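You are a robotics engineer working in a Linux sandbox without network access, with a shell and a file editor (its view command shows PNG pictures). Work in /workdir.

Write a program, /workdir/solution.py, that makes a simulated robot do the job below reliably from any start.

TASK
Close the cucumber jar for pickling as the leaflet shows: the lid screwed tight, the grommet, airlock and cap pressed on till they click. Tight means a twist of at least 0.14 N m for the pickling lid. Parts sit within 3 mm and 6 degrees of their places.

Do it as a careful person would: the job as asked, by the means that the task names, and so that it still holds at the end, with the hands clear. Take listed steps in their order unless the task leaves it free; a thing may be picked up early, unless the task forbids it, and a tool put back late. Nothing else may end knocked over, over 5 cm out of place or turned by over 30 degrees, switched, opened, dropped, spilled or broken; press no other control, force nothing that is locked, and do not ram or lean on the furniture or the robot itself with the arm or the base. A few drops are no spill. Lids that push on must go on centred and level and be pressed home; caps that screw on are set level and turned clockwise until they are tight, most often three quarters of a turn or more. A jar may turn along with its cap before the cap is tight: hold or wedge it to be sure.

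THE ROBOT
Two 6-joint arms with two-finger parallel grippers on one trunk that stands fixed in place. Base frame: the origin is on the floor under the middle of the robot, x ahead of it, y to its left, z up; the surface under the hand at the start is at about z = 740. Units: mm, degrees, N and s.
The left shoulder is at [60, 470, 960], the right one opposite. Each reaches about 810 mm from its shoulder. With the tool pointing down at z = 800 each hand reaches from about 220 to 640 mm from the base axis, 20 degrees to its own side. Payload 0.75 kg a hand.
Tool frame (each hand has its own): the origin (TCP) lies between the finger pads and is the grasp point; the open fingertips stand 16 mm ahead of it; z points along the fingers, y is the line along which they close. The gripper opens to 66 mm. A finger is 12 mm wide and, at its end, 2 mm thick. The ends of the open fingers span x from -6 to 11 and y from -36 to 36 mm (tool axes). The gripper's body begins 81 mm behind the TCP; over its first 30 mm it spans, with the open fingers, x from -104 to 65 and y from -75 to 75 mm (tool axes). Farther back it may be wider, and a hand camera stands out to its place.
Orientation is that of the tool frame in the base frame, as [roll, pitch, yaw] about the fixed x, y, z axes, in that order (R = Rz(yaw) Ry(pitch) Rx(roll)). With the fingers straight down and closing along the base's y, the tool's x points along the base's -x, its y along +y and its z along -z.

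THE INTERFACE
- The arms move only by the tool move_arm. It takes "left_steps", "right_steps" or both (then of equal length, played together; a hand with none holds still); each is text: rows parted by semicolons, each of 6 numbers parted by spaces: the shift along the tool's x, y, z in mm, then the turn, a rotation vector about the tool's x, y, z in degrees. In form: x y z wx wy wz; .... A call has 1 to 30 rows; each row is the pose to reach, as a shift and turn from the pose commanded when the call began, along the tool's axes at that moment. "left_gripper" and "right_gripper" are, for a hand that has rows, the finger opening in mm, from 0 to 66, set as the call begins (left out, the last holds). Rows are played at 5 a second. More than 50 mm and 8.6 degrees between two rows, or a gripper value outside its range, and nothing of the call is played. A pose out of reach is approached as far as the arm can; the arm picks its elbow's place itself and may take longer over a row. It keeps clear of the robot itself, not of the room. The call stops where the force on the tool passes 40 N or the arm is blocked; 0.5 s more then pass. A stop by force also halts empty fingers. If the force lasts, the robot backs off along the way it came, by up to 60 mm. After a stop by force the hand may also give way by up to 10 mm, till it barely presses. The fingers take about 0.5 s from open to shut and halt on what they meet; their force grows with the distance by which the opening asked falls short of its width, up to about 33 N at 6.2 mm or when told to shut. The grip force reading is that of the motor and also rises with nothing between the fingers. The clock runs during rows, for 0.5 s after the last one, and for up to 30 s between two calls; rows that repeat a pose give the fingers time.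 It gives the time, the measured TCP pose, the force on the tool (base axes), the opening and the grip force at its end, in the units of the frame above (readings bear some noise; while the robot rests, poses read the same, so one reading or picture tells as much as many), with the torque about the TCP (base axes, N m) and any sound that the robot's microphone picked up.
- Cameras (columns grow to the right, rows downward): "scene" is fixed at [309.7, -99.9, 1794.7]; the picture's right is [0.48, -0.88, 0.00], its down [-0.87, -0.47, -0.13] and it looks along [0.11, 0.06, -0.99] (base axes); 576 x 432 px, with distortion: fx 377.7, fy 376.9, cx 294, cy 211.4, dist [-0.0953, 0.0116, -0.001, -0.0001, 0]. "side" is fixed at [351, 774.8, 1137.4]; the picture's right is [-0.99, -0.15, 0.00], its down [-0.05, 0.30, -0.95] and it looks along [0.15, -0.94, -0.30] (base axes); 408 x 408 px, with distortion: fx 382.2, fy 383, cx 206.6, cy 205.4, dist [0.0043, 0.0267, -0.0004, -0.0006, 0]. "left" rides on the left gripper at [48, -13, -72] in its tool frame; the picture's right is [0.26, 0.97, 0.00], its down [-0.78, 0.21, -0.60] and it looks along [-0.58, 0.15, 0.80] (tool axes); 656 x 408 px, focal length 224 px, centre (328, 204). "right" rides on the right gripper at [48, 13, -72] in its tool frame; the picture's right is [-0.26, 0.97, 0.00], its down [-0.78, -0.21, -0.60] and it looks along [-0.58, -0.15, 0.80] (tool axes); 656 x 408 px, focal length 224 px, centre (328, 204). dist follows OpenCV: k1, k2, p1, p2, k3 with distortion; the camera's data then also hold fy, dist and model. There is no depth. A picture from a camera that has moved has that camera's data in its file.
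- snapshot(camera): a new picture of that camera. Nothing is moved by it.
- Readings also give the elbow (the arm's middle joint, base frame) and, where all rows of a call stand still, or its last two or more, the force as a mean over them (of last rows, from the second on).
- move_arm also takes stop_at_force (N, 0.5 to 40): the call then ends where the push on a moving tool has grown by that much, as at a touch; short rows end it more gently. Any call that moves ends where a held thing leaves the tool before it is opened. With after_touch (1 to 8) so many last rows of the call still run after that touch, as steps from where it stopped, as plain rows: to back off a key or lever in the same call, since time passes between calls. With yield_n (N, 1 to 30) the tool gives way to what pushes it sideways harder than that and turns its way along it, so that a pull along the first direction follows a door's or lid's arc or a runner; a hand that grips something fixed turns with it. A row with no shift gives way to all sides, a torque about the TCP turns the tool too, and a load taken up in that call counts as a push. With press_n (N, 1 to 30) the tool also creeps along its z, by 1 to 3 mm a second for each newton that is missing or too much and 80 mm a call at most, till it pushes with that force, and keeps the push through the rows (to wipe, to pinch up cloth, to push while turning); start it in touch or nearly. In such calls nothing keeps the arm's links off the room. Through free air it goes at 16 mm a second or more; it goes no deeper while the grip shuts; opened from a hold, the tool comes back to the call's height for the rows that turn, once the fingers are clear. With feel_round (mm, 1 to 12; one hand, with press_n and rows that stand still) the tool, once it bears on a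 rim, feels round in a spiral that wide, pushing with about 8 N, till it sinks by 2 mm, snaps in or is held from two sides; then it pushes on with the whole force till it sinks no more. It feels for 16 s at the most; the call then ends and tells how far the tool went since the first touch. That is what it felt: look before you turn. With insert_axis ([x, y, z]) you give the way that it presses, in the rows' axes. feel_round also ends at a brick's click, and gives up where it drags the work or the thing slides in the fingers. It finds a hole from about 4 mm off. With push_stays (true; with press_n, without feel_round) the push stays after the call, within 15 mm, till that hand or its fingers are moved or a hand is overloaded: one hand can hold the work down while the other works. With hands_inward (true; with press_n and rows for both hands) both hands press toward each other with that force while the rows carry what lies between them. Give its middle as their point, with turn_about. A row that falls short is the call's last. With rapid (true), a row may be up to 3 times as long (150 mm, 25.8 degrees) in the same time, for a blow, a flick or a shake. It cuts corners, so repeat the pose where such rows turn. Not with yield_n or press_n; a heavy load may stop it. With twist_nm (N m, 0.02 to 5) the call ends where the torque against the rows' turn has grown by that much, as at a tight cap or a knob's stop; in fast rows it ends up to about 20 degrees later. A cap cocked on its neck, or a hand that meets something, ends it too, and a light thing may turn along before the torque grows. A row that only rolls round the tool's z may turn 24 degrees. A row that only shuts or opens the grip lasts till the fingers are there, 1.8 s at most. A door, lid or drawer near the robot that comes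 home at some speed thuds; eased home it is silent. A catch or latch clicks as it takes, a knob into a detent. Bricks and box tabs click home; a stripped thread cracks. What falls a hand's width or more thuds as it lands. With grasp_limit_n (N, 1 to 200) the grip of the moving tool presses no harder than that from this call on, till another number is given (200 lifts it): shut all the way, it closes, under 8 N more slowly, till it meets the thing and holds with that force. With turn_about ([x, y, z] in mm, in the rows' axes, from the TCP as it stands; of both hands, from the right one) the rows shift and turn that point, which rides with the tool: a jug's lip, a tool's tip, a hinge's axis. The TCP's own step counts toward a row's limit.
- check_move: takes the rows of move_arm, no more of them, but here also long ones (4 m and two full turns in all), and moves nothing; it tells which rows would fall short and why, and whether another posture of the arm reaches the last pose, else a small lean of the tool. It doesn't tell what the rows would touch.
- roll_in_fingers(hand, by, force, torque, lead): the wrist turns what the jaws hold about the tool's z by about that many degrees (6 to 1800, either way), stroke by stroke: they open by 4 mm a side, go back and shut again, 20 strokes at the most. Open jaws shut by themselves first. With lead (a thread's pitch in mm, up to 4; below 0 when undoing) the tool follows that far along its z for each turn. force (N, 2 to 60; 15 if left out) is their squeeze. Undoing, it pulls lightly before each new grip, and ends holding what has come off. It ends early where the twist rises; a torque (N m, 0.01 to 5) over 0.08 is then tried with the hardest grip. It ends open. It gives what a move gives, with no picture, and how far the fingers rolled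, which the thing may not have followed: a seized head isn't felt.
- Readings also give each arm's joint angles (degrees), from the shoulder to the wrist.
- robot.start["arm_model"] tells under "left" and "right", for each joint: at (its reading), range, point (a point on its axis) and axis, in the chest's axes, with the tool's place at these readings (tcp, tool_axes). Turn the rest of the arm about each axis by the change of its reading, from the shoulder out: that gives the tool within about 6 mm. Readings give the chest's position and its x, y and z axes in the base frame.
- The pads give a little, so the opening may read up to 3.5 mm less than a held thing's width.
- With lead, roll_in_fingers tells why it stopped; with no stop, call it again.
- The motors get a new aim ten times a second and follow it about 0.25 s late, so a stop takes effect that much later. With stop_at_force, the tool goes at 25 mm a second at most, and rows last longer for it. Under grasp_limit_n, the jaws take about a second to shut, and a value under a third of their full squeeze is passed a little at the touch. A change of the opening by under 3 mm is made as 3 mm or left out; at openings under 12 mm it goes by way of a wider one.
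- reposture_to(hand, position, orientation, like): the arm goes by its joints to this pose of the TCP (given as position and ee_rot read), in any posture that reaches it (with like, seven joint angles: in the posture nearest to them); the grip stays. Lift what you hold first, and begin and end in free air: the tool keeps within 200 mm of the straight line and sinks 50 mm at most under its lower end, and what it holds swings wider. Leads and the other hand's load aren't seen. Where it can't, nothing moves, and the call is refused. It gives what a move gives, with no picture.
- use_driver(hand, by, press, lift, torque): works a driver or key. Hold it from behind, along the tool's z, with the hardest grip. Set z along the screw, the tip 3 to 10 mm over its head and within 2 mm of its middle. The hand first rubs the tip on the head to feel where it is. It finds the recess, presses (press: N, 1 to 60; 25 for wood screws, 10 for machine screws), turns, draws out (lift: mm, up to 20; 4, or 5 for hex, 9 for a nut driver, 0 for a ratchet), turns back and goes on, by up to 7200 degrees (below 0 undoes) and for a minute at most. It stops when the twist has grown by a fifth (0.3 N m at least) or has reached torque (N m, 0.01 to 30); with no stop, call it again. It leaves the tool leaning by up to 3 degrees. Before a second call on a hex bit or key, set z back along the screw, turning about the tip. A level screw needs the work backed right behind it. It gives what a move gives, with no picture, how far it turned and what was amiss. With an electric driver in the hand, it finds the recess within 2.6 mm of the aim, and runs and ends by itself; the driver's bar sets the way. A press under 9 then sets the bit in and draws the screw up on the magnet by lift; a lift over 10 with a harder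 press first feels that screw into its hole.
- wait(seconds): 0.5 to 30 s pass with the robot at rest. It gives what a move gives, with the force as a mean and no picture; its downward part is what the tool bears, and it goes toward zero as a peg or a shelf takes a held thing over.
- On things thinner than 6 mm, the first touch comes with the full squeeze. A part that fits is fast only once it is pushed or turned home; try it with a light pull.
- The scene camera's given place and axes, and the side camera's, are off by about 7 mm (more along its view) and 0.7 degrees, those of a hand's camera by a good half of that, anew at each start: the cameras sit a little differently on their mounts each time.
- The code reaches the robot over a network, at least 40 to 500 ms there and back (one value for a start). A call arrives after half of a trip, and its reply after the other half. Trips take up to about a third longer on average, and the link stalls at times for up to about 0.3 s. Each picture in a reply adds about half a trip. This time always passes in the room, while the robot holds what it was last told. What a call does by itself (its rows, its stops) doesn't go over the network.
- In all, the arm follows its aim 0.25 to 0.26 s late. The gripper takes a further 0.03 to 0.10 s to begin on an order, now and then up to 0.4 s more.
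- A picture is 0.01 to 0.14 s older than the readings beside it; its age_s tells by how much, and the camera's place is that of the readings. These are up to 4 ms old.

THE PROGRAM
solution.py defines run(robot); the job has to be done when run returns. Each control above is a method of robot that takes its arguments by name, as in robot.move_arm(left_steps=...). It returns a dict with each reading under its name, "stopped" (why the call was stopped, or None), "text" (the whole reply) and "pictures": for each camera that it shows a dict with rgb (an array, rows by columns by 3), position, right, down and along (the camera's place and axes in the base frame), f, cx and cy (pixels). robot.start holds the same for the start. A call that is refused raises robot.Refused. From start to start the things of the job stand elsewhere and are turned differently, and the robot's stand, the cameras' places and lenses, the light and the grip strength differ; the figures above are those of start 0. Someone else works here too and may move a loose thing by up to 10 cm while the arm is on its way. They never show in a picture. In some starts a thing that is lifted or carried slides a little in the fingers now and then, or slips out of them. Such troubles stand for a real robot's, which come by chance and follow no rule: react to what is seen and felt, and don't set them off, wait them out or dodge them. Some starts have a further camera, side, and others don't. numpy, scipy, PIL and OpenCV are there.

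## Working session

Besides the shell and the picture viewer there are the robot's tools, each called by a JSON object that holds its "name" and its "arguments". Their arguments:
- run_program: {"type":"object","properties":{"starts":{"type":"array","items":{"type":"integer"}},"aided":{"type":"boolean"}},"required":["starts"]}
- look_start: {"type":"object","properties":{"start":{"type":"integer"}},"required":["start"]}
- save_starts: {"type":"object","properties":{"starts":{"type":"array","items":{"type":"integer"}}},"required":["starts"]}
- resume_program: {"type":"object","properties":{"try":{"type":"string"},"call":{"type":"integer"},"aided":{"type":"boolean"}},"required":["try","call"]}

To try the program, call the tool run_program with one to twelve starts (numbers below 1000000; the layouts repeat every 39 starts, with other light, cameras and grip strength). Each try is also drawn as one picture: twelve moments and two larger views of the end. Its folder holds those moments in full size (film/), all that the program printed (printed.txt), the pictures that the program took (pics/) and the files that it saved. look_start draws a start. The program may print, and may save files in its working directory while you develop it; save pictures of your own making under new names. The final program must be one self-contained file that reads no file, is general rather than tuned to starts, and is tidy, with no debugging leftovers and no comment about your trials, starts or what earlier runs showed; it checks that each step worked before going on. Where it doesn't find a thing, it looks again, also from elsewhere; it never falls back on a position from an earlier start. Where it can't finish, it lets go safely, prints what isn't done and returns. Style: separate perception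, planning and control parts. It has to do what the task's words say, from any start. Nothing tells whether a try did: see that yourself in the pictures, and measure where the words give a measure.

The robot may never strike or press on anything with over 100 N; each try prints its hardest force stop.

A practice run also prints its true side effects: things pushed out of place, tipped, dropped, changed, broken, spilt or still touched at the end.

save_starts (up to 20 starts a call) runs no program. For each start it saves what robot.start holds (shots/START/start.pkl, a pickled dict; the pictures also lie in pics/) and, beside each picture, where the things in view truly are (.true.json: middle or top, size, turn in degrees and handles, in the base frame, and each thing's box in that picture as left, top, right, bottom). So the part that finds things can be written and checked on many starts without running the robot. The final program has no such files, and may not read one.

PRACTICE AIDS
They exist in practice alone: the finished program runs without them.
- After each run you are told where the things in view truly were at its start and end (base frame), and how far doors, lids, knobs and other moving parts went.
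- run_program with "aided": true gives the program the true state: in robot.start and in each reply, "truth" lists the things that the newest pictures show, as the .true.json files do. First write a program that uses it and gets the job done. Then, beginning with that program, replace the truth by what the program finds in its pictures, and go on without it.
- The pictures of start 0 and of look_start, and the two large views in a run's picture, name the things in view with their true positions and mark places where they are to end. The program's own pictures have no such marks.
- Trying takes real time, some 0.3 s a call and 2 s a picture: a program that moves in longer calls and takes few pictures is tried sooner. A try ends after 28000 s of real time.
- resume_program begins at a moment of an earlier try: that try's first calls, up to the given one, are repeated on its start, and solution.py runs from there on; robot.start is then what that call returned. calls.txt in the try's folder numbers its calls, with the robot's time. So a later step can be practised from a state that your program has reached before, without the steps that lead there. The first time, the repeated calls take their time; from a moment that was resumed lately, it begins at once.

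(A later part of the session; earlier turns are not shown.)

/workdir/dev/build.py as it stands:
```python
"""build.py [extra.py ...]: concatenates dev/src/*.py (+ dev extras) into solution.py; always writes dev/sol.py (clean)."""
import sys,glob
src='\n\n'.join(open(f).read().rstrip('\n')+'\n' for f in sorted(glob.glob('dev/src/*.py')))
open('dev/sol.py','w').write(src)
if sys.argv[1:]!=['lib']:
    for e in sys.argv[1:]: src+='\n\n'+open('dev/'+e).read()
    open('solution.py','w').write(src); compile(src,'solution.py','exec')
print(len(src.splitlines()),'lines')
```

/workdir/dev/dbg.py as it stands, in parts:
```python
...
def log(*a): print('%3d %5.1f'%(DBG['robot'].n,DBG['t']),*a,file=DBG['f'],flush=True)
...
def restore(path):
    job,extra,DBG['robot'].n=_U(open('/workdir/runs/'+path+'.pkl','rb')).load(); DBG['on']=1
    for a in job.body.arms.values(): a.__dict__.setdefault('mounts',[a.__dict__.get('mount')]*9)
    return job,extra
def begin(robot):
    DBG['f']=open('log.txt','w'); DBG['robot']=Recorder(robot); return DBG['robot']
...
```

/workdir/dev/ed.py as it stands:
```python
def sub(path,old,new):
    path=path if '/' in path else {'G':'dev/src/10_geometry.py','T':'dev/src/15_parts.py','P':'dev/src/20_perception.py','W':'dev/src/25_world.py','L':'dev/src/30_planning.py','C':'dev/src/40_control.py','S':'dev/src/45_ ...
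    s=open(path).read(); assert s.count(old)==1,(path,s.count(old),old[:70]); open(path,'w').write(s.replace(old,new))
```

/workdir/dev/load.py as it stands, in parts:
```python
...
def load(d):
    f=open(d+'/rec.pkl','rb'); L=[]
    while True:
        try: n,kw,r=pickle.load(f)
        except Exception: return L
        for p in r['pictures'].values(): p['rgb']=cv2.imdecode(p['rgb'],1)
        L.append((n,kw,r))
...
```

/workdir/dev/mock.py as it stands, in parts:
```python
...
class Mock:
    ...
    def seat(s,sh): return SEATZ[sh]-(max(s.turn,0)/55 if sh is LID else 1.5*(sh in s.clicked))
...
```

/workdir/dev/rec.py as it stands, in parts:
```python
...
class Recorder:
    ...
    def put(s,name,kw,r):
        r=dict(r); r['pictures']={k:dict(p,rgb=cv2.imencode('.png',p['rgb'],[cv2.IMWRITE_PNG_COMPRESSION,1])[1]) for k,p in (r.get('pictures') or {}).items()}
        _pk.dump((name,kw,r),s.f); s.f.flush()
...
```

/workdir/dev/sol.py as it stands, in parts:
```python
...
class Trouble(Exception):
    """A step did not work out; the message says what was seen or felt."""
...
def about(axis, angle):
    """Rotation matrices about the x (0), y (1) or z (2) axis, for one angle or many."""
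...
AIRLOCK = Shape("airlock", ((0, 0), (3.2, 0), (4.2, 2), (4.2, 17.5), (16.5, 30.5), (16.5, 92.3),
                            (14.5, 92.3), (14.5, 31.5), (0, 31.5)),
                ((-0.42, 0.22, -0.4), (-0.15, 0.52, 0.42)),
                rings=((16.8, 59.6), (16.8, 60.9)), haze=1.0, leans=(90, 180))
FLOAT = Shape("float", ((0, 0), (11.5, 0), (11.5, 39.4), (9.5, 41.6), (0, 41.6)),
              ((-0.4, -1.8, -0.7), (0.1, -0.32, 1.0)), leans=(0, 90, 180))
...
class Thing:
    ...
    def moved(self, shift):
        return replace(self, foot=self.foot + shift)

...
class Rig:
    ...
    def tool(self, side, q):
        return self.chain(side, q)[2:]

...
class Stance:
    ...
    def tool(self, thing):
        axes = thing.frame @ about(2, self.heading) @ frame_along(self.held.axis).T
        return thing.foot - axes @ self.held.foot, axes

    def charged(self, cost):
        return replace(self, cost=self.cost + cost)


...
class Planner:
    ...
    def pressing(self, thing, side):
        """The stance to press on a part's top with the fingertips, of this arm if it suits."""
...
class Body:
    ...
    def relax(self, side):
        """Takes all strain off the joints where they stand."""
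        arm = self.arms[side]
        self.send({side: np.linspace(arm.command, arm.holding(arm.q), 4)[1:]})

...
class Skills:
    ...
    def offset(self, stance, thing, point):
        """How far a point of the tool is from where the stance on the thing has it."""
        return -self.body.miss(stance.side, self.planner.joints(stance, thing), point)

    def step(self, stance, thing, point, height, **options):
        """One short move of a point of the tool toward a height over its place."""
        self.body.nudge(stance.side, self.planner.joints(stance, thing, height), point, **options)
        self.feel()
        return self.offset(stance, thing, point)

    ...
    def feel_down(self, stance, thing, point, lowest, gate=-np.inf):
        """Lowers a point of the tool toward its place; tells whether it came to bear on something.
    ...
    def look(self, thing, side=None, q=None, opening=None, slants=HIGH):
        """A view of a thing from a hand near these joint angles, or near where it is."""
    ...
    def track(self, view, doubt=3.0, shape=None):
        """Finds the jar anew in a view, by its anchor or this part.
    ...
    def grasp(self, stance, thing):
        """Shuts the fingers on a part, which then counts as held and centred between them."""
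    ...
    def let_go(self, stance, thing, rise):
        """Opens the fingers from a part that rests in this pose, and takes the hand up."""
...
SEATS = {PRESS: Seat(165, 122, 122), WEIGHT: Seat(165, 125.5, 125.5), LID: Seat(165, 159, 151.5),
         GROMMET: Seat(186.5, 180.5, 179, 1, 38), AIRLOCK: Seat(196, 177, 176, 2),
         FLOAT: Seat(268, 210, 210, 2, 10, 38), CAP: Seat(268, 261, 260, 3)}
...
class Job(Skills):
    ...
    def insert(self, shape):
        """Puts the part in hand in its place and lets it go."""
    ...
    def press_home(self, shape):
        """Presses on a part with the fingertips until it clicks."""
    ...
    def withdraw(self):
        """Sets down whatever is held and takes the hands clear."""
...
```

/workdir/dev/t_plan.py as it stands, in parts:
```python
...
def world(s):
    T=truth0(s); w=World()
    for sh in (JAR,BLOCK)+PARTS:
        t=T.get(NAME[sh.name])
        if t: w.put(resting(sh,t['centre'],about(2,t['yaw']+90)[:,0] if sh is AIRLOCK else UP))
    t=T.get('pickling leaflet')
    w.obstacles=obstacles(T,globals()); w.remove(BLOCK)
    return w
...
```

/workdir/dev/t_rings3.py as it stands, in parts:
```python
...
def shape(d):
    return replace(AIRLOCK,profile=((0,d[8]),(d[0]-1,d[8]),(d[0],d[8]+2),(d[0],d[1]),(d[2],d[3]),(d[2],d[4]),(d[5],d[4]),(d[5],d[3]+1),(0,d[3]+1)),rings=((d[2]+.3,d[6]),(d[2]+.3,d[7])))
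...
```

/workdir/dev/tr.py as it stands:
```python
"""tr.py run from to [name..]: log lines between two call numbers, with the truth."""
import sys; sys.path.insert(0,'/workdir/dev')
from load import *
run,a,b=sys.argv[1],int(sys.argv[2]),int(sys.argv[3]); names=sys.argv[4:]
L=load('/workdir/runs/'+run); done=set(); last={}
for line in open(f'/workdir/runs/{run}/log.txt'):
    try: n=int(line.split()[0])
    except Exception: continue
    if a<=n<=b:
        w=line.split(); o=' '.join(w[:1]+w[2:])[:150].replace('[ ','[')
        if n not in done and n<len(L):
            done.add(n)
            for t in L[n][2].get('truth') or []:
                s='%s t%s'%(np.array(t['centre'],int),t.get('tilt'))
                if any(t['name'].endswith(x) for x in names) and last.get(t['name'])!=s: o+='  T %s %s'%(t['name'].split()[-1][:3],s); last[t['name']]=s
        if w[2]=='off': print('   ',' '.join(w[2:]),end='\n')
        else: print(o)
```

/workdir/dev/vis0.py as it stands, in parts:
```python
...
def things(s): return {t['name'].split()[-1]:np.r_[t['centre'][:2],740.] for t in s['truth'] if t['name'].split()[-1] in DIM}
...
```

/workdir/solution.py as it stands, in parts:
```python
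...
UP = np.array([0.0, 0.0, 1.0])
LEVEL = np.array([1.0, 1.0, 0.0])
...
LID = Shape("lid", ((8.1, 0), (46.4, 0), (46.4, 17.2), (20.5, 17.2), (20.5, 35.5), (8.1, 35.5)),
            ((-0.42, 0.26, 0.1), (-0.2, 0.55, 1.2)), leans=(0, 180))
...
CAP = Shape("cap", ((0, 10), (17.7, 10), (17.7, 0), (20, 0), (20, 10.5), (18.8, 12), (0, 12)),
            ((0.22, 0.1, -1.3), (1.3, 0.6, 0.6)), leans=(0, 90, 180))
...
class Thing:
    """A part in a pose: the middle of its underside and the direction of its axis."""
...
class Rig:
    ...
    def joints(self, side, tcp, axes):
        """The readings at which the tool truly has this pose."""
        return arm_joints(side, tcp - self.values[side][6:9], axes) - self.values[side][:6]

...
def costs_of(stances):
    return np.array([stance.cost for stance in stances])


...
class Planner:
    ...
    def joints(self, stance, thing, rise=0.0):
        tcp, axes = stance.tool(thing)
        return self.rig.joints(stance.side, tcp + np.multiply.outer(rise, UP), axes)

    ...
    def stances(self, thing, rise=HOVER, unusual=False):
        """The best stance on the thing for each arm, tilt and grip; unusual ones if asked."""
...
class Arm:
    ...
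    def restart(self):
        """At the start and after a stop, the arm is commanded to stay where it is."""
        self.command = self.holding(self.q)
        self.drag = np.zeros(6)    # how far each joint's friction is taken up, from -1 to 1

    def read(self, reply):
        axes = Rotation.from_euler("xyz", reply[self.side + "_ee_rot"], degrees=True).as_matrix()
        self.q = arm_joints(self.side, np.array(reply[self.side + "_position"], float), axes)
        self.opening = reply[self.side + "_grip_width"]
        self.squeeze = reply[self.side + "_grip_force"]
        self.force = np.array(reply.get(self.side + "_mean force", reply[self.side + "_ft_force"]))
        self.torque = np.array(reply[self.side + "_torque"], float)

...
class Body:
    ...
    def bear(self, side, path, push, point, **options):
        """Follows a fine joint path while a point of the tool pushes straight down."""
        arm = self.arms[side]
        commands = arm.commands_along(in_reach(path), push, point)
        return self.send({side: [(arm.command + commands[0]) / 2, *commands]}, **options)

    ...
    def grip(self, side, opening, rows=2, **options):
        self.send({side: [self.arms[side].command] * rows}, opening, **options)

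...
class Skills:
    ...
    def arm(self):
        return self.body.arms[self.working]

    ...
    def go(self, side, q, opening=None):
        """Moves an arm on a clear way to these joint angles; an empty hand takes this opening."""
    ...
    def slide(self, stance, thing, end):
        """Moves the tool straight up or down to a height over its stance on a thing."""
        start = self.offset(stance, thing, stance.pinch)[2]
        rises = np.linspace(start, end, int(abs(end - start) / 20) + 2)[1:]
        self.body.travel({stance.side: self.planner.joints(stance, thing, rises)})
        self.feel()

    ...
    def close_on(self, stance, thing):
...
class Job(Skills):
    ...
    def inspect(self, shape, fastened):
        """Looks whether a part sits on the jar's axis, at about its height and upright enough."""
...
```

```bash
cd /workdir && cat dev/dbg.py | cut -c1-200; cat dev/rec.py | cut -c1-200; cat dev/ck.py | cut -c1-200; ls dev
```

```text
import os as _os, time as _time, traceback as _tb
NAME={'jar':'cucumber jar','press':'pickle press','weight':'pickling weight','lid':'pickling lid','grommet':'grommet','airlock':'airlock','float':'airlock float','cap':'airlock cap','block':'airlock b
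DBG=dict(t=0,pic=0,ims={},robot=None)
def log(*a): print('%3d %5.1f'%(DBG['robot'].n,DBG['t']),*a,file=DBG['f'],flush=True)
def _wrap(cls,name,after=None,before=None):
    f=getattr(cls,name)
    def g(*a,**k):
        if before: before(*a,**k)
        r=f(*a,**k)
        if after: after(r,*a,**k)
        return r
    setattr(cls,name,g)
def tilt_of(h): return np.degrees(np.arctan2(-h.axis[0],-h.axis[2]))
def _sent(st,b,commands,opening=None,**k):
    r=DBG['robot'].last; DBG['t']=r['time_s']; side=list(commands)[0]; a=b.arms[side]; p=arm_chain(side,a.q)[2]
    ex={k:str(v)[:90] for k,v in r.items() if k in('heard','stopped') and v is not None}
    log('  mv',side[0],len(commands[side]),'p',p.round(1),'F',a.force.round(1),'tz',a.torque[2],'g',a.opening,a.squeeze,{k:v for k,v in k.items() if not k.endswith(('steps','gripper','_n'))} or '',ex 
_wrap(Body,'send',_sent)
_fit=fit_outline
def fit_outline(view,guess,spread,cover=()):
    f=_fit(view,guess,spread,cover)
    if getattr(view,'n',0) and view.pixel_size(guess.middle)<1.0:
        d=f.thing.foot-guess.foot
        if _sys._getframe(2).f_code.co_name!='sight' and not {'identify','agreed_pose'}&set((_sys._getframe(2).f_code.co_name,_sys._getframe(3).f_code.co_name,_sys._getframe(1).f_code.co_name)): log('
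        im=DBG['ims'].setdefault(view.n,{}); DBG['ims'].pop(view.n-40,0); im[guess.shape.name]=(view.project(outline(f.thing,view.place,4*view.pixel_size(guess.middle))[0]),f.good)
        out=np.clip(255*(view.image/255)**.8,0,255).astype(np.uint8)[:,:,::-1].copy()
        for uv,good in im.values():
            for x,y in np.round(uv).astype(int):
                if 0<=x<out.shape[1] and 0<=y<out.shape[0]: out[y,x]=(255,0,255) if good else (0,0,255)
        cv2.putText(out,str(view.n),(3,14),0,.5,(255,255,0),1); cv2.imwrite('p%03d.png'%view.n,out)
    return f
def _pic(v,b,c):
    if DBG.get('on'): v.n=DBG['robot'].n; cv2.imwrite('p%03d.png'%v.n,np.clip(v.image,0,255).astype(np.uint8)[:,:,::-1])
_wrap(Body,'picture',_pic)
_wrap(Skills,'survey',lambda r,j:(DBG.update(on=1),log('SURVEY',*['%s %s'%(k.name,t.middle[:2].round()) for k,t in j.world.things.items()])))
_wrap(Skills,'pick',None,lambda j,s:log('PICK',s.held.shape.name,s.side,'tilt %.0f head %.0f cost %.1f'%(tilt_of(s.held),s.heading,s.cost),j.world.things[s.held.shape].middle.round(1)))
_wrap(Skills,'grasp',lambda r,j,s,t:log('HELD',(j.load.foot-s.held.foot).round(1),j.load.axis))
_wrap(Skills,'watch_load',lambda r,j,v,**k:j.hold is DBG['h'] or log('SLID',(j.load.foot-DBG['h'].held.foot).round(1),'%.1f deg'%angle_between(j.load.axis,DBG['h'].held.axis)),lambda j,v,**k:DBG.updat
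for _n in ('sweep','find','find_jar','set_down','centre','put_aside','back_off'): _wrap(Skills,_n,None,lambda *a,_n=_n,**k:log(_n.upper()))
for _n in ('insert','screw','press_home','inspect','find_on_jar','leave'): _wrap(Job,_n,None,lambda *a,_n=_n,**k:log(_n.upper()))
_wrap(Job,'stray',lambda r,j,s:(log('STRAY %.1f'%r,(j.world.things[s].foot-j.world.things[JAR].foot)[:2].round(1))))
_wrap(Job,'lower',lambda r,*a:log('LOWERED',r))
_wrap(Job,'place',None,lambda j,s:checkpoint(j,s.name))
_wrap(World,'identify',lambda r,w,t,v:log('IDENT',t.shape.name,len(v),r and ('lean %.0f head %.0f'%(angle_between(r.axis,UP),bearing(r.axis)),r.middle.round(1))))
_ap=agreed_pose
def agreed_pose(v,s):
    t=_ap(v,s); log('AGREED',t and (t.foot.round(1),'%.1f deg'%angle_between(t.axis,UP))); return t
def _tr(s,*a): log('TROUBLE',*a)
Trouble.__init__=_tr
def truth(*names):
    T=DBG['robot'].snapshot(camera='scene').get('truth') or []
    log('TRUTH',*['%s %s %s yaw %s tilt %s |'%(n,t['centre'],t['foot_top_z'],t['yaw'],t['tilt']) for n in names for t in T if t['name']==NAME[n]])
class _P(_pk.Pickler):
    def persistent_id(s,o):
        if isinstance(o,Shape): return o.name
        if isinstance(o,Recorder): return 'ROBOT'
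    def reducer_override(s,o):
        if isinstance(o,type) and globals().get(o.__name__) is o and o.__module__==Job.__module__: return eval,('__import__("builtins")._G["%s"]'%o.__name__,)
        if isinstance(o,View): return _pk.copyreg._reconstructor if 0 else __import__('copyreg')._reconstructor,(View,object,None),{**o.__dict__,'image':None if o.image is None else np.zeros(o.image.s
        return NotImplemented
class _U(_pk.Unpickler):
    def persistent_load(s,n): return DBG['robot'] if n=='ROBOT' else globals()[n.upper()]
__import__('builtins')._G=globals()
def checkpoint(job,tag,extra=None):
    n=DBG['robot'].n; log('CHECKPOINT',tag,'call',n)
    with open('ck_%s.pkl'%tag,'wb') as f: _P(f).dump((job,extra,n))
def restore(path):
    job,extra,DBG['robot'].n=_U(open('/workdir/runs/'+path+'.pkl','rb')).load(); DBG['on']=1
    for a in job.body.arms.values(): a.__dict__.setdefault('mounts',[a.__dict__.get('mount')]*9)
    return job,extra
def begin(robot):
    DBG['f']=open('log.txt','w'); DBG['robot']=Recorder(robot); return DBG['robot']
_wrap(Skills,'step',lambda r,*a,**k:log('    off',r.round(1)))
_wrap(Job,'swing',lambda r,j,*a,**k:log('    swung',r[0].round(0),j.arm.torque[2]))
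_wrap(Planner,'stroke',lambda r,*a:log('STROKE',r[0].side,'tilt %.0f head %.0f cost %.1f'%(tilt_of(r[0].held),r[0].heading,r[0].cost),r[1]))
_run=run
def run(robot):
    try: _run(begin(robot))
    except Exception: log('CRASH',_tb.format_exc()); raise
    log('END rss',__import__('resource').getrusage(0).ru_maxrss//1024,'cpu %.0f'%_time.process_time())
import pickle as _pk, sys as _sys
np.set_printoptions(precision=2, suppress=True, linewidth=170)
class Recorder:
    """Writes every call and reply to rec.pkl (a stream of pickles)."""
    def __init__(s, robot):
        s._r=robot; s.start=robot.start; s.Refused=robot.Refused; s.f=open('rec.pkl','wb'); s.n=0; s.last=robot.start; s.put('start',{},robot.start)
    def put(s,name,kw,r):
        r=dict(r); r['pictures']={k:dict(p,rgb=cv2.imencode('.png',p['rgb'],[cv2.IMWRITE_PNG_COMPRESSION,1])[1]) for k,p in (r.get('pictures') or {}).items()}
        _pk.dump((name,kw,r),s.f); s.f.flush()
    def __getattr__(s,name):
        def call(**kw):
            r=getattr(s._r,name)(**kw); s.n+=1; s.put(name,kw,r); s.last=r; return r
        return call
"""Offline: load a checkpoint of a run and its recording."""
import sys,os,pickle,numpy as np
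sys.path.insert(0,'/workdir/dev')
from load import *
import builtins
G={'__name__':'solx'}
import types
mod=types.ModuleType('solx'); sys.modules['solx']=mod
exec(compile(open('/workdir/dev/sol.py').read(),'sol.py','exec'),mod.__dict__)
globals().update({k:v for k,v in mod.__dict__.items() if not k.startswith('__')})
builtins._G=mod.__dict__
np.set_printoptions(precision=2,suppress=True,linewidth=170)
class U(pickle.Unpickler):
    def persistent_load(s,n): return None if n=='ROBOT' else mod.__dict__[n.upper()]
def ck(run,tag): return U(open(f'/workdir/runs/{run}/ck_{tag}.pkl','rb')).load()[0]
def rec(run): return load('/workdir/runs/'+run)
def qof(r,side):
    return arm_joints(side,np.array(r[side+'_position'],float),Rotation.from_euler('xyz',r[side+'_ee_rot'],degrees=True).as_matrix())
def viewof(job,L,n):
    name,kw,r=L[n]; cam=kw['camera']
    op=next(x[2][cam+'_grip_width'] for x in L[n::-1] if cam+'_grip_width' in x[2]) if cam in SIDES else None
    v=View(cam,r['pictures'][cam])
    if cam in SIDES: a=Arm(cam,next(x[2] for x in L[n::-1] if cam+'_grip_width' in x[2])); a.read_view(v)
    return job.rig.aim(v)
def short(run,n):
    L=[]; f=open(f'/workdir/runs/{run}/rec.pkl','rb')
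    for i in range(n):
        nm,kw,r=pickle.load(f)
        for p in r['pictures'].values(): p['rgb']=cv2.imdecode(p['rgb'],1)
        L.append((nm,kw,r))
    return L
class Leaflet: pass
mod.Leaflet=Leaflet
def upgrade(job,run):
    """Old checkpoints: obstacles from the survey."""
    w=job.world
    if not hasattr(w,'obstacles'):
        j0=ck(run,'press'); L=short(run,18); V=[viewof(j0,L,i) for i in range(1,18) if L[i][0]=='snapshot']; th=j0.world.others(BLOCK)
        w.obstacles=list(filter(None,(find_leaflet([v for v in V if v.camera=='scene'][-1],th),find_block(V,th)))); w.remove(BLOCK)
    return job
act.py
ba.py
base0.py
build.py
ck.py
col.py
col2.py
dbg.py
drop.py
ed.py
exp.py
exp_servo.py
exp_survey.py
fing.py
kin.py
kin2.py
load.py
meas.py
mock.py
mont.py
pm.py
pnp.py
rec.py
replay.py
rig0.pkl
sol.py
sol_020.py
sol_021.py
sol_026.py
sol_028.py
sol_029.py
sol_030.py
sol_031.py
src
src_ctx10
src_ctx11
src_ctx13
src_ctx14
src_ctx5
src_ctx9
src_run020
src_run021
stiff.py
summ.py
t_bias.py
t_end.py
t_entry.py
t_expo.py
t_fall.py
t_fing.py
t_fits.py
t_float.py
t_grom.py
t_hold.py
t_ident.py
t_jar.py
t_joint.py
t_k.py
t_mem.py
t_plan.py
t_prof.py
t_prof2.py
t_rings.py
t_rings2.py
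t_rings3.py
t_slide.py
t_snd.py
t_stand.py
t_stat.py
t_stem.py
t_survey.py
t_tr.py
t_twist.py
t_veil.py
t_world.py
tr.py
vis0.py
```

```bash
cd /workdir && cat > dev/x74.py <<'EOF'
def run(robot):
    r=begin(robot); job,_=restore('040_start74/ck_cap'); r.n=0
    for a in job.body.arms.values(): a.read(robot.start); a.restart()
    job.working='right'; w=job.world
    w.put(Thing(CAP,w.things[LID].foot*LEVEL+1000.5*UP)); w.stack.append(CAP)
    try:
        job.inspect(CAP,True)
        thing=w.things[CAP]
        st=[s for s in job.planner.stances(thing,30) if s.side=='right']; s=st[np.argmin(costs_of(st))]
        s=replace(s,grip=replace(s.grip,force=20))
        job.go('right',job.planner.joints(s,thing,30),s.grip.opening); job.slide(s,thing,7); job.close_on(s,thing)
        q=job.arm.q
        for push in (-2,-4,-6,-8,-10,-12,-15,-18,-22,-26): log('PULL',push); job.body.bear('right',[q]*3,push,s.pinch)
    except Exception: log('CRASH',_tb.format_exc())
EOF
python3 dev/build.py rec.py dbg.py x74.py
```

```text
2481 lines
```

{"name": "resume_program", "arguments": {"try": "040_start74", "call": 439, "aided": true}}

```text
start 74: the program ran to its end; ended at 795 s after 17 calls; force stops 1, the hardest at 40 N; side effects: pk cap is still touched; picture: runs/041_start74/film.png
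truly, at the start (base frame, mm): cucumber jar middle [471.0, -116.0, 822.0], turned -78.0 degrees; pickle press middle [422.0, 215.0, 759.0], turned 91.0 degrees; pickling weight middle [296.0, 240.0, 757.0], turned -95.0 degrees; airlock float middle [374.0, -354.0, 761.0], turned -138.0 degrees; pickling lid middle [506.0, 41.0, 758.0], turned 22.0 degrees; grommet middle [323.0, -89.0, 748.0], turned -22.0 degrees; airlock middle [386.0, -267.0, 757.0], turned 144.0 degrees; airlock cap middle [614.0, -40.0, 746.0], turned 163.0 degrees; airlock block middle [500.0, -250.0, 754.0], turned -90.0 degrees
truly, at the end (base frame, mm): cucumber jar middle [471.0, -116.0, 823.0], turned -79.0 degrees; pickle press middle [470.0, -117.0, 881.0], turned 47.0 degrees; pickling weight middle [470.0, -117.0, 883.0], turned -174.0 degrees; airlock float middle [477.0, -111.0, 1012.0], turned -171.0 degrees; pickling lid middle [471.0, -116.0, 909.0], turned -74.0 degrees; grommet middle [479.0, -108.0, 969.0], turned -34.0 degrees; airlock middle [477.0, -110.0, 1003.0], turned -11.0 degrees; airlock cap middle [474.0, -113.0, 1047.0], turned 147.0 degrees; airlock block middle [500.0, -250.0, 754.0], turned -90.0 degrees; pickling leaflet middle [794.0, -23.0, 873.0], turned -98.0 degrees; pinwheel middle [350.0, 806.0, 755.0], turned 11.0 degrees
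```

```bash
cd /workdir && python3 dev/tr.py 041_start74 0 20 cap airlock grommet | cut -c1-230 | grep -v "^    off"; grep -o "heard.*" runs/041_start74/log.txt | cut -c1-60
```

```text
0 INSPECT  T gro [ 470 -116  928] t0  T air [ 470 -116  962] t0  T cap [ 470 -116 1007] t0
1 mv r 2 p [472.9 -103.4 1067.5] F [-1.1 -1.1 0.1] tz -0.01 g 49.8 0.0
2 fit p2 lid 0.88/0.39/1.00 d [-0.3 -0.3 -0.3] 0.0 deg foot [462. -115.7 893.3]
2 fit p2 cap 1.00/1.00/1.00 d [0.1 0.3 -0.8] 0.3 deg foot [462.1 -115.4 999.7]
3 mv r 2 p [472.1 -104. 1048.7] F [4.6 5.3 1.9] tz -0.06 g 52.8 0.0
4 mv r 2 p [468. -107.6 1030.3] F [5.7 4.6 1.6] tz -0.06 g 52.8 0.1
5 mv r 2 p [469.1 -106.6 1028.1] F [5.2 4.3 1.4] tz -0.03 g 52.8 0.0
6 mv r 2 p [468.7 -105.9 1026.5] F [3.6 2.9 1.7] tz 0.0 g 52.8 0.0
7 mv r 4 p [468.3 -105.9 1026.5] F [3.5 2.8 1.1] tz -0.03 g 38.9 19.0  T air [ 470 -117  962] t0  T cap [ 470 -117 1007] t0
7 PULL -2
8 mv r 4 p [468.4 -106. 1026.9] F [0.8 0.3 -1. ] tz 0.03 g 38.9 19.3  T air [ 470 -117  963] t0
8 PULL -4
9 mv r 4 p [469. -105.9 1032.9] F [-0.3 -1.2 -2.6] tz 0.02 g 38.9 19.1  T gro [ 471 -116  934] t1  T air [ 471 -116  969] t1  T cap [ 470 -116 1013] t1
9 PULL -6
10 mv r 4 p [469.7 -105.1 1035.7] F [-0.4 -1.1 -2.7] tz 0.03 g 38.9 18.7  T gro [ 472 -115  937] t1  T air [ 472 -115  972] t1  T cap [ 471 -116 1016] t1
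10 PULL -8
11 mv r 4 p [470.3 -104.7 1038.6] F [-0.6 -0.8 -3. ] tz 0.0 g 38.9 19.4  T gro [ 474 -114  940] t1  T air [ 473 -114  974] t1  T cap [ 472 -115 1018] t1
11 PULL -10
12 mv r 4 p [470.3 -104.9 1041.6] F [2.1 1.6 -0.3] tz 0.01 g 38.9 19.7  T gro [ 474 -114  942] t2  T air [ 473 -115  977] t2  T cap [ 472 -115 1021] t2
12 PULL -12
13 mv r 4 p [469.5 -104.4 1044.6] F [1. 1.5 -2.1] tz 0.01 g 38.9 18.9  T gro [ 474 -113  945] t2  T air [ 473 -114  980] t2  T cap [ 472 -115 1024] t2
13 PULL -15
14 mv r 4 p [470.3 -103.7 1051.4] F [-0.9 0. -2.8] tz 0.0 g 38.9 19.1  T gro [ 476 -111  952] t3  T air [ 474 -113  987] t3  T cap [ 473 -114 1031] t3
14 PULL -18
15 mv r 4 p [470.8 -104. 1054.8] F [1.4 0.2 -2.5] tz 0.03 g 38.9 19.4  T gro [ 477 -111  955] t3  T air [ 475 -112  990] t3  T cap [ 473 -114 1034] t3
15 PULL -22
16 mv r 4 p [470.5 -103.4 1064.3] F [4.2 3.1 -0.6] tz 0.01 g 38.9 19.2  T gro [ 478 -109  965] t5  T air [ 476 -111  999] t5  T cap [ 473 -113 1043] t5
16 PULL -26
17 mv r 4 p [470.9 -103.4 1068.4] F [1.2 -0.4 -2. ] tz -0.02 g 38.9 18.6  T gro [ 479 -108  969] t5  T air [ 477 -110 1003] t5  T cap [ 474 -113 1047] t5
```

```bash
cd /workdir && cat > /tmp/e4.py <<'EOF'
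import sys; sys.path.insert(0,'/workdir/dev')
from ed import sub
sub('J','''    def centre_in_jar(self, shape):
''','''    def reach_for(self, shape):
        """Brings the open fingers to a part that is in its place; gives their stance."""
        thing, rise = self.world.things[shape], SEATS[shape].rise
        stances = [stance.charged(3 * (stance.side != self.working))
                   for stance in self.planner.stances(thing, rise)]
        stance = stances[np.argmin(costs_of(stances))]
        if not np.isfinite(stance.cost):
            raise Trouble(f"neither hand gets to the {shape.name}")
        over = self.planner.joints(stance, thing, rise)
        if stance.side != self.working:
            self.track(self.look(self.world.things[self.world.anchor], stance.side, over))
        thing = self.world.things[shape]
        self.go(stance.side, self.planner.joints(stance, thing, rise), stance.grip.opening)
        self.slide(stance, thing, 7)
        return stance

    def centre_in_jar(self, shape):
''')
sub('J','''            thing, seat = self.world.things[shape], SEATS[shape]
            stances = [stance.charged(3 * (stance.side != self.working))
                       for stance in self.planner.stances(thing, seat.rise)]
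            stance = stances[np.argmin(costs_of(stances))]
            self.go(stance.side, self.planner.joints(stance, thing, seat.rise), stance.grip.opening)
            self.slide(stance, thing, 7)
            self.grasp(stance, thing)
''','''            stance, thing = self.reach_for(shape), self.world.things[shape]
            self.grasp(stance, thing)
''')
sub('J','''    def shove(self, shape, point, pushes):
''','''    def clicked(self, shape):
        """Whether all fits up to this part were heard to snap in, and none to pop out since."""
        return self.body.clicks >= SEATS[shape].clicks

    def shove(self, shape, point, pushes):
''')
sub('J','''            if self.body.clicks >= SEATS[shape].clicks:
                break
            if self.body.bear(self.working, [q] * 3, push, point):
                break
''','''            if self.clicked(shape) or self.body.bear(self.working, [q] * 3, push, point):
                break
''')
sub('J','''        self.slide(stance, thing, 35)
        if self.body.clicks < SEATS[shape].clicks:
            raise Trouble(f"the {shape.name} did not click")
''','''        self.slide(stance, thing, 35)

    def unseat(self, shape):
        """Lifts a part a little and sets it back: a fit that has popped only snaps in anew."""
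        stance, thing = self.reach_for(shape), self.world.things[shape]
        self.close_on(stance, thing)
        thing = thing.moved(self.offset(stance, thing, stance.pinch))
        for height in (2.5, 3.0, 3.5):
            if self.step(stance, thing, stance.pinch, height, height_weight=1.5)[2] > 2:
                break
        self.feel_down(stance, thing, stance.pinch, 1.0)
        self.body.relax(stance.side)
        self.let_go(stance, self.world.things[shape], SEATS[shape].rise)

    def snap_in(self, shape):
        self.press_home(shape)
        if not self.clicked(shape):
            self.unseat(shape)
            self.press_home(shape)
        if not self.clicked(shape):
            raise Trouble(f"the {shape.name} did not click")
''')
sub('J','''        elif self.body.clicks < SEATS[shape].clicks:
            self.press_home(AIRLOCK if shape is FLOAT else shape)
''','''        elif not self.clicked(shape):
            self.snap_in(AIRLOCK if shape is FLOAT else shape)
''')
EOF
python3 /tmp/e4.py && sed -i "s/for _n in ('insert','screw',/for _n in ('unseat','insert','screw',/" dev/dbg.py && cat > dev/x74.py <<'EOF'
def run(robot):
    r=begin(robot); job,_=restore('040_start74/ck_cap'); r.n=0
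    for a in job.body.arms.values(): a.read(robot.start); a.restart()
    job.working='right'; w=job.world
    w.put(Thing(CAP,w.things[LID].foot*LEVEL+1000.5*UP)); w.stack.append(CAP)
    try:
        job.inspect(CAP,True)
        job.unseat(CAP); job.snap_in(CAP); job.inspect(CAP,True); log('CLICKS',job.body.clicks)
        job.withdraw()
    except Exception: log('CRASH',_tb.format_exc())
EOF
python3 dev/build.py rec.py dbg.py x74.py
```

```text
2508 lines
```

{"name": "resume_program", "arguments": {"try": "040_start74", "call": 439, "aided": true}}

```text
start 74: the program ran to its end; ended at 890 s after 86 calls; force stops 2, the hardest at 40 N; side effects: none; picture: runs/042_start74/film.png
truly, at the start (base frame, mm): cucumber jar middle [471.0, -116.0, 822.0], turned -78.0 degrees; pickle press middle [422.0, 215.0, 759.0], turned 91.0 degrees; pickling weight middle [296.0, 240.0, 757.0], turned -95.0 degrees; airlock float middle [374.0, -354.0, 761.0], turned -138.0 degrees; pickling lid middle [506.0, 41.0, 758.0], turned 22.0 degrees; grommet middle [323.0, -89.0, 748.0], turned -22.0 degrees; airlock middle [386.0, -267.0, 757.0], turned 144.0 degrees; airlock cap middle [614.0, -40.0, 746.0], turned 163.0 degrees; airlock block middle [500.0, -250.0, 754.0], turned -90.0 degrees
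truly, at the end (base frame, mm): cucumber jar middle [471.0, -116.0, 823.0], turned -79.0 degrees; pickling weight middle [470.0, -117.0, 883.0], turned -174.0 degrees; airlock float middle [471.0, -116.0, 971.0], turned -171.0 degrees; pickling lid middle [471.0, -116.0, 909.0], turned -74.0 degrees; grommet middle [470.0, -116.0, 928.0], turned -34.0 degrees; airlock middle [470.0, -116.0, 962.0], turned -11.0 degrees; airlock cap middle [470.0, -116.0, 1007.0], turned 147.0 degrees; airlock block middle [500.0, -250.0, 754.0], turned -90.0 degrees; pickling leaflet middle [794.0, -23.0, 873.0], turned -98.0 degrees; pinwheel middle [350.0, 806.0, 755.0], turned 11.0 degrees
```

```bash
cd /workdir && python3 dev/tr.py 042_start74 3 90 cap grommet | grep -v "^    off\| fit " | sed -e 's/tz [-0-9.]* //' | cut -c1-170 | awk 'NR<48 || /[A-Z]{5}|heard/'
```

```text
3 mv r 2 p [471.1 -104.2 1047.2] F [2.3 3.4 0.3] g 52.8 0.0  T gro [ 470 -116  928] t0  T cap [ 470 -116 1007] t0
4 mv r 2 p [468.8 -106.3 1029.9] F [5.8 4.8 1.6] g 52.8 0.1
5 mv r 2 p [469.1 -106.2 1026. ] F [5.3 4.1 1.3] g 52.8 0.0
6 mv r 4 p [467.2 -107.4 1025.3] F [1.6 1.4 0.3] g 39.3 9.5
7 mv r 2 p [468. -106.6 1027.2] F [4.5 4.2 0.6] g 39.3 10.1  T gro [ 471 -116  930] t0  T cap [ 471 -116 1009] t0
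8 mv r 2 p [467.8 -106.9 1028.1] F [5.6 5.3 2.1] g 39.3 9.8  T gro [ 471 -116  931] t0  T cap [ 471 -116 1010] t0
9 mv r 2 p [467.2 -107.2 1026.4] F [5.1 5.3 0.9] g 39.3 9.2  T gro [ 470 -116  929] t0  T cap [ 470 -116 1008] t0
10 mv r 2 p [466.9 -107.4 1026.4] F [5.1 3.8 0.6] g 39.3 8.7  T gro [ 470 -117  929] t0  T cap [ 470 -117 1008] t0
11 mv r 2 p [467. -107.4 1026.3] F [5.2 3.7 3.6] g 39.3 9.4  T gro [ 470 -116  929] t0  T cap [ 470 -116 1008] t0
12 mv r 2 p [466.9 -107.5 1026.3] F [3.9 5.4 3.6] g 39.3 9.0  T cap [ 470 -117 1008] t0
13 mv r 2 p [466.8 -107.5 1026.3] F [4.6 3. 2.8] g 39.3 9.0  T gro [ 470 -117  929] t0
14 mv r 2 p [466.8 -107.5 1026.3] F [3.9 3.6 4.5] g 39.3 9.3  T gro [ 470 -116  929] t0  T cap [ 470 -116 1008] t0
15 mv r 2 p [466.9 -107.6 1026.3] F [4.1 4.3 5.7] g 39.3 9.2  T gro [ 471 -116  929] t0  T cap [ 470 -117 1008] t1
16 mv r 3 p [467.1 -107.4 1026.6] F [2.1 2.9 1.1] g 39.3 9.4  T gro [ 471 -116  929] t1  T cap [ 470 -116 1008] t1
17 mv r 2 p [466.8 -107.2 1026.5] F [1.3 1.2 0.3] g 52.1 0.1  T gro [ 471 -116  929] t0  T cap [ 471 -116 1008] t0
18 mv r 3 p [468. -106.8 1054. ] F [-6. -3.5 -2.8] g 52.1 0.0
18 PRESS_HOME
19 mv r 2 p [470.5 -104.6 1064.5] F [-2.4 -1.7 -0.3] g 34.3 0.0
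20 mv r 2 p [471.2 -103.1 1044.3] F [6.6 6.3 2.3] g 13.2 0.0
21 mv r 2 p [471.3 -103.1 1044. ] F [5.1 3.1 2.3] g 6.9 0.0
22 mv r 2 p [471.3 -104.7 1038.4] F [1.3 0. -0.8] g 6.9 0.0
23 mv r 2 p [472.1 -104.1 1038.7] F [4.2 4.2 2.1] g 6.9 0.1
24 mv r 2 p [470.5 -102.6 1038.9] F [2.5 1.1 0.5] g 6.9 0.0
25 mv r 2 p [470.8 -103.6 1039. ] F [1.3 1.7 1. ] g 6.9 0.0
26 mv r 2 p [471.5 -103. 1038.9] F [3.1 4. 1.8] g 6.9 0.1
27 mv r 2 p [471.5 -102.8 1034.8] F [5.4 4.8 3.4] g 6.9 0.1
28 mv r 2 p [471.8 -103.2 1034.7] F [5. 4.8 5. ] g 6.9 0.0
29 mv r 2 p [471.5 -103.6 1035. ] F [4.4 4.5 5.9] g 6.9 0.1  T cap [ 471 -117 1008] t0
30 mv r 2 p [470.9 -104.4 1034.6] F [-0.7 0. 5.5] g 6.9 0.0  T gro [ 471 -116  929] t1  T cap [ 470 -117 1008] t1
31 mv r 2 p [471.4 -103.8 1034.7] F [2.9 2. 8.8] g 6.9 0.1  T gro [ 471 -116  929] t0  T cap [ 471 -117 1008] t0
32 mv r 4 p [471.2 -103.8 1034.5] F [1.5 1.2 13. ] g 6.9 0.0  T cap [ 471 -117 1007] t0
33 mv r 4 p [471. -104.7 1034.2] F [2.7 2.4 15.7] g 6.9 0.1  T gro [ 471 -116  929] t1  T cap [ 470 -118 1007] t1
34 mv r 4 p [471. -103.8 1033.1] F [-1.1 -2.1 15.1] g 6.9 0.0  T gro [ 471 -116  928] t0  T cap [ 470 -117 1007] t1
35 mv r 4 p [471.5 -103.3 1033. ] F [2. 1.4 21.7] g 6.9 0.0  T cap [ 471 -116 1006] t0
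36 mv r 4 p [471.5 -103.5 1032.9] F [-1.1 -0.4 22.6] g 6.9 0.1
37 mv r 4 p [471.7 -103.5 1032.8] F [2.8 2.5 28.7] g 6.9 0.0
38 mv r 4 p [471.7 -103.5 1032.7] F [1.5 1. 30.7] g 6.9 0.0
39 mv r 4 p [471.6 -103.5 1032.7] F [3.3 2.5 33.3] g 6.9 0.1
40 mv r 4 p [471.1 -103.3 1033.8] F [-1.7 -1.7 1.8] g 6.9 0.1 {'stopped': 'stopped in row 4 (right hand): the force on the tool passed its l
41 mv r 3 p [471.1 -103.2 1034. ] F [-1.7 -1.6 0.6] g 6.9 0.0  T cap [ 471 -116 1007] t0
42 mv r 3 p [471.7 -104.7 1066.5] F [-5.3 -5.5 -2.8] g 6.9 0.0
42 UNSEAT
43 mv r 2 p [470.9 -105. 1048. ] F [5.1 6.4 3.3] g 51.8 0.2
44 mv r 2 p [469. -104.9 1031.3] F [5.4 5.6 2.1] g 51.8 0.0
45 mv r 2 p [469.3 -107. 1027.7] F [4.7 4.6 1.5] g 51.8 0.2
46 mv r 2 p [467.9 -107.1 1024. ] F [4.4 3.9 1.5] g 51.8 0.0
47 mv r 2 p [467.2 -106.3 1024.1] F [1.3 1.4 -1.5] g 51.8 0.2
59 PRESS_HOME
86 TROUBLE the cap did not click
86 CRASH Traceback (most recent call last):
```

```bash
cd /workdir && python3 dev/tr.py 042_start74 48 86 grommet | grep -v "^    off\| fit " | sed -e 's/tz [-0-9.]* //' | cut -c1-120 | awk '/T gro|[A-Z]{5}|heard/'; python3 dev/tr.py 040_start74 250 262 grommet lid | grep -v "^    off" | sed -e 's/tz [-0-9.]* //' | cut -c1-150 | awk '/T gro|[A-Z]{5}|heard|fit/';  python3 dev/tr.py 040_start74 322 336 grommet airlock | grep -v "^    off" | sed -e 's/tz [-0-9.]* //' | cut -c1-170 | awk '/T gro|T air|[A-Z]{5}|heard|fit/'; python3 - <<'EOF'
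import sys; sys.path.insert(0,'/workdir/dev')
from load import *
L=load('/workdir/runs/040_start74')
for n in (262,335,427,431,436,439):
    print(n,[(t['name'][:8],t['centre'],t['foot_top_z'],t['yaw']) for t in L[n][2].get('truth') or [] if t['name'] in('pickling lid','grommet','airlock','airlock cap')])
print(set(k for t in L[439][2]['truth'] for k in t))
EOF
```

```text
48 mv r 2 p [469.5 -106.2 1027.1] F [5.2 5.2 1.7] g 51.8 0.1  T gro [ 471 -116  928] t0
50 mv r 4 p [467.8 -106.6 1026.7] F [3.1 2.5 0.5] g 39.3 7.9  T gro [ 470 -116  928] t0
52 mv r 2 p [468.4 -106.3 1030. ] F [5.3 4.8 2. ] g 39.3 8.2  T gro [ 471 -116  931] t0
53 mv r 2 p [467.9 -106.3 1028.9] F [4.4 5.4 1.7] g 39.3 8.2  T gro [ 470 -116  930] t0
54 mv r 2 p [467.8 -106.4 1027.8] F [4.6 3.8 0.7] g 39.3 8.0  T gro [ 470 -116  929] t0
57 mv r 3 p [467.5 -107.2 1027.8] F [1.4 1.2 0. ] g 39.3 8.4  T gro [ 471 -116  929] t0
59 PRESS_HOME
71 mv r 2 p [472.7 -102.9 1035.1] F [5. 4.8 3.3] g 5.0 0.1  T gro [ 471 -116  929] t1
74 mv r 2 p [471.4 -102.8 1035. ] F [3.9 3.1 7.5] g 5.0 0.1  T gro [ 471 -116  929] t0
76 mv r 4 p [470.9 -103.4 1034.3] F [1.9 1.7 14.9] g 5.0 0.0  T gro [ 471 -116  929] t1
77 mv r 4 p [470.7 -103.1 1033.2] F [-0.8 -1.8 15.5] g 5.0 0.0  T gro [ 470 -116  928] t0
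79 mv r 4 p [470.4 -103.3 1033.1] F [-1.3 -2.5 18.6] g 5.0 0.1  T gro [ 470 -116  928] t1
80 mv r 4 p [471.1 -102.9 1032.9] F [2.8 1.4 26.9] g 5.0 0.1  T gro [ 470 -116  928] t0
86 TROUBLE the cap did not click
86 CRASH Traceback (most recent call last):
250 mv r 2 p [472. -102.7 989.6] F [-4.8 -4.1 -2.5] g 38.3 0.0  T lid [ 471 -116  909] t0  T gro [ 471 -116  929] t0
258 mv r 4 p [472.3 -102.4 955.9] F [-2.3 -2.4 11.6] g 14.2 0.1  T gro [ 471 -116  929] t1
259 mv r 4 p [472.1 -102.4 955.1] F [0.6 -0.1 13.8] g 14.2 0.2 {'heard': 'snap'}  T gro [ 471 -116  928] t0
261 INSPECT
322 mv l 2 p [468.8 -110.6 1000.8] F [3.1 -4.1 5.7] g 32.3 32.9  T gro [ 471 -116  928] t0  T air [ 471 -117  964] t1
323 mv l 2 p [468.4 -110.8 1000.8] F [3.5 -4.4 6.8] g 32.3 33.0  T air [ 470 -117  964] t1
325 fit p325 airlock 0.83/0.87/1.00 d [-0.4 0.4 0.1] 0.7 deg foot [463. -115. 919.3]
325 fit p325 airlock 0.88/0.87/1.00 d [-0.4 1.4 0. ] 1.4 deg foot [463. -114. 919.2]
325 fit p325 airlock 0.87/0.88/1.00 d [-0.9 1.3 -0. ] 1.6 deg foot [462.5 -114.1 919.2]
325 LOWERED True
326 mv l 4 p [468.6 -110.8 1000.2] F [0.3 0.1 13.1] g 32.3 33.1  T air [ 470 -117  963] t1
328 mv l 4 p [468.6 -110.6 999.9] F [-0.4 -1. 17.3] g 32.3 32.4  T air [ 471 -117  963] t1
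329 mv l 4 p [468.4 -110.6 999.7] F [1.4 -3.5 21.7] g 32.3 32.4  T air [ 470 -116  963] t1
331 mv l 4 p [468.3 -110.4 998.8] F [0.5 -2. 24.7] g 32.3 32.2 {'heard': 'snap'}  T air [ 470 -116  962] t1
332 mv l 3 p [468.7 -109.9 999.2] F [-1. -0.3 1.8] g 32.3 32.6  T air [ 470 -116  962] t0
332 LEAVE
333 mv l 2 p [469. -109.6 999.4] F [0. -0. 0.] g 49.2 0.1  T air [ 471 -116  962] t0
334 INSPECT
336 fit p336 airlock 0.91/0.73/0.94 d [-0.3 -0.6 0.8] 1.5 deg foot [463. -115.2 917.8]
336 CHECKPOINT float call 336
262 [('pickling', [471.0, -116.0, 909.0], [891.0, 927.0], -74.0), ('grommet', [471.0, -116.0, 928.0], [919.0, 936.0], -34.0), ('airlock', [386.0, -267.0, 757.0], [737.0, 777.0], 144.0), ('airlock ', [614.0, -40.0, 746.0], [740.0, 752.0], 163.0)]
335 [('pickling', [471.0, -116.0, 909.0], [891.0, 927.0], -74.0), ('grommet', [471.0, -116.0, 928.0], [919.0, 936.0], -34.0), ('airlock', [471.0, -116.0, 962.0], [916.0, 1008.0], -11.0), ('airlock ', [614.0, -40.0, 746.0], [740.0, 752.0], 163.0)]
427 [('pickling', [471.0, -116.0, 909.0], [891.0, 927.0], -74.0), ('grommet', [471.0, -116.0, 928.0], [919.0, 936.0], -35.0), ('airlock', [470.0, -116.0, 962.0], [916.0, 1008.0], -11.0), ('airlock ', [470.0, -116.0, 1008.0], [1001.0, 1014.0], 147.0)]
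431 [('pickling', [471.0, -116.0, 909.0], [891.0, 927.0], -74.0), ('grommet', [471.0, -116.0, 928.0], [919.0, 936.0], -35.0), ('airlock', [470.0, -116.0, 962.0], [916.0, 1008.0], -11.0), ('airlock ', [470.0, -117.0, 1006.0], [1000.0, 1013.0], 147.0)]
436 [('pickling', [471.0, -116.0, 909.0], [891.0, 927.0], -74.0), ('grommet', [470.0, -117.0, 928.0], [919.0, 936.0], -35.0), ('airlock', [470.0, -117.0, 962.0], [916.0, 1008.0], -11.0), ('airlock ', [470.0, -117.0, 1006.0], [1000.0, 1013.0], 147.0)]
439 [('pickling', [471.0, -116.0, 909.0], [891.0, 927.0], -74.0), ('grommet', [470.0, -116.0, 928.0], [919.0, 936.0], -35.0), ('airlock', [470.0, -116.0, 962.0], [916.0, 1008.0], -11.0), ('airlock ', [470.0, -116.0, 1007.0], [1000.0, 1013.0], 147.0)]
{'yaw', 'centre', 'name', 'size', 'foot_top_z', 'tilt'}
```

```bash
cd /workdir && cat > dev/x74.py <<'EOF'
def run(robot):
    r=begin(robot); job,_=restore('040_start74/ck_cap'); r.n=0
    for a in job.body.arms.values(): a.read(robot.start); a.restart()
    job.working='right'; w=job.world
    w.put(Thing(CAP,w.things[LID].foot*LEVEL+1000.5*UP)); w.stack.append(CAP)
    try:
        job.inspect(CAP,True)
        thing=w.things[CAP]; s=job.planner.pressing(thing,'right')
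        job.go('right',job.planner.joints(s,thing,25),s.grip.opening); job.slide(s,thing,11); job.feel_down(s,thing,s.pinch,-7.,1.)
        tcp,axes=job.tool(); q=job.arm.q
        job.body.bear('right',[q]*3,20,s.pinch)
        for rad in (1,2.5):
            for a in range(0,360,90):
                if job.clicked(CAP): break
                log('WIGGLE',rad,a); job.body.bear('right',[job.rig.joints('right',tcp+about(2,a+45)[:,0]*rad,axes)]*3,20,s.pinch)
        job.body.relax('right'); job.slide(s,thing,35); log('CLICKS',job.body.clicks)
        if not job.clicked(CAP):
            s=job.reach_for(CAP); job.close_on(s,thing); thing=thing.moved(job.offset(s,thing,s.pinch))
            for h in (3,6,9,12,14): job.step(s,thing,s.pinch,h,height_weight=1.5)
            job.body.grip('right',None,8)
            job.feel_down(s,thing,s.pinch,1.0,8.0); job.body.relax('right'); job.let_go(s,w.things[CAP],30)
            job.press_home(CAP); log('CLICKS',job.body.clicks)
    except Exception: log('CRASH',_tb.format_exc())
EOF
python3 dev/build.py rec.py dbg.py x74.py
```

```text
2521 lines
```

{"name": "resume_program", "arguments": {"try": "040_start74", "call": 439, "aided": true}}

```text
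start 74: the program ran to its end; ended at 846 s after 55 calls; force stops 0; side effects: none; picture: runs/043_start74/film.png
truly, at the start (base frame, mm): cucumber jar middle [471.0, -116.0, 822.0], turned -78.0 degrees; pickle press middle [422.0, 215.0, 759.0], turned 91.0 degrees; pickling weight middle [296.0, 240.0, 757.0], turned -95.0 degrees; airlock float middle [374.0, -354.0, 761.0], turned -138.0 degrees; pickling lid middle [506.0, 41.0, 758.0], turned 22.0 degrees; grommet middle [323.0, -89.0, 748.0], turned -22.0 degrees; airlock middle [386.0, -267.0, 757.0], turned 144.0 degrees; airlock cap middle [614.0, -40.0, 746.0], turned 163.0 degrees; airlock block middle [500.0, -250.0, 754.0], turned -90.0 degrees
truly, at the end (base frame, mm): cucumber jar middle [471.0, -116.0, 823.0], turned -79.0 degrees; pickle press middle [470.0, -117.0, 881.0], turned 47.0 degrees; pickling weight middle [470.0, -117.0, 883.0], turned -174.0 degrees; airlock float middle [347.0, -182.0, 755.0], turned 110.0 degrees; pickling lid middle [471.0, -116.0, 909.0], turned -74.0 degrees; grommet middle [317.0, -213.0, 756.0], turned -57.0 degrees; airlock middle [341.0, -188.0, 758.0], turned -48.0 degrees; airlock cap middle [372.0, -157.0, 760.0], turned 125.0 degrees; airlock block middle [500.0, -250.0, 754.0], turned -90.0 degrees; pickling leaflet middle [794.0, -23.0, 873.0], turned -98.0 degrees; pinwheel middle [350.0, 806.0, 755.0], turned 11.0 degrees
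```

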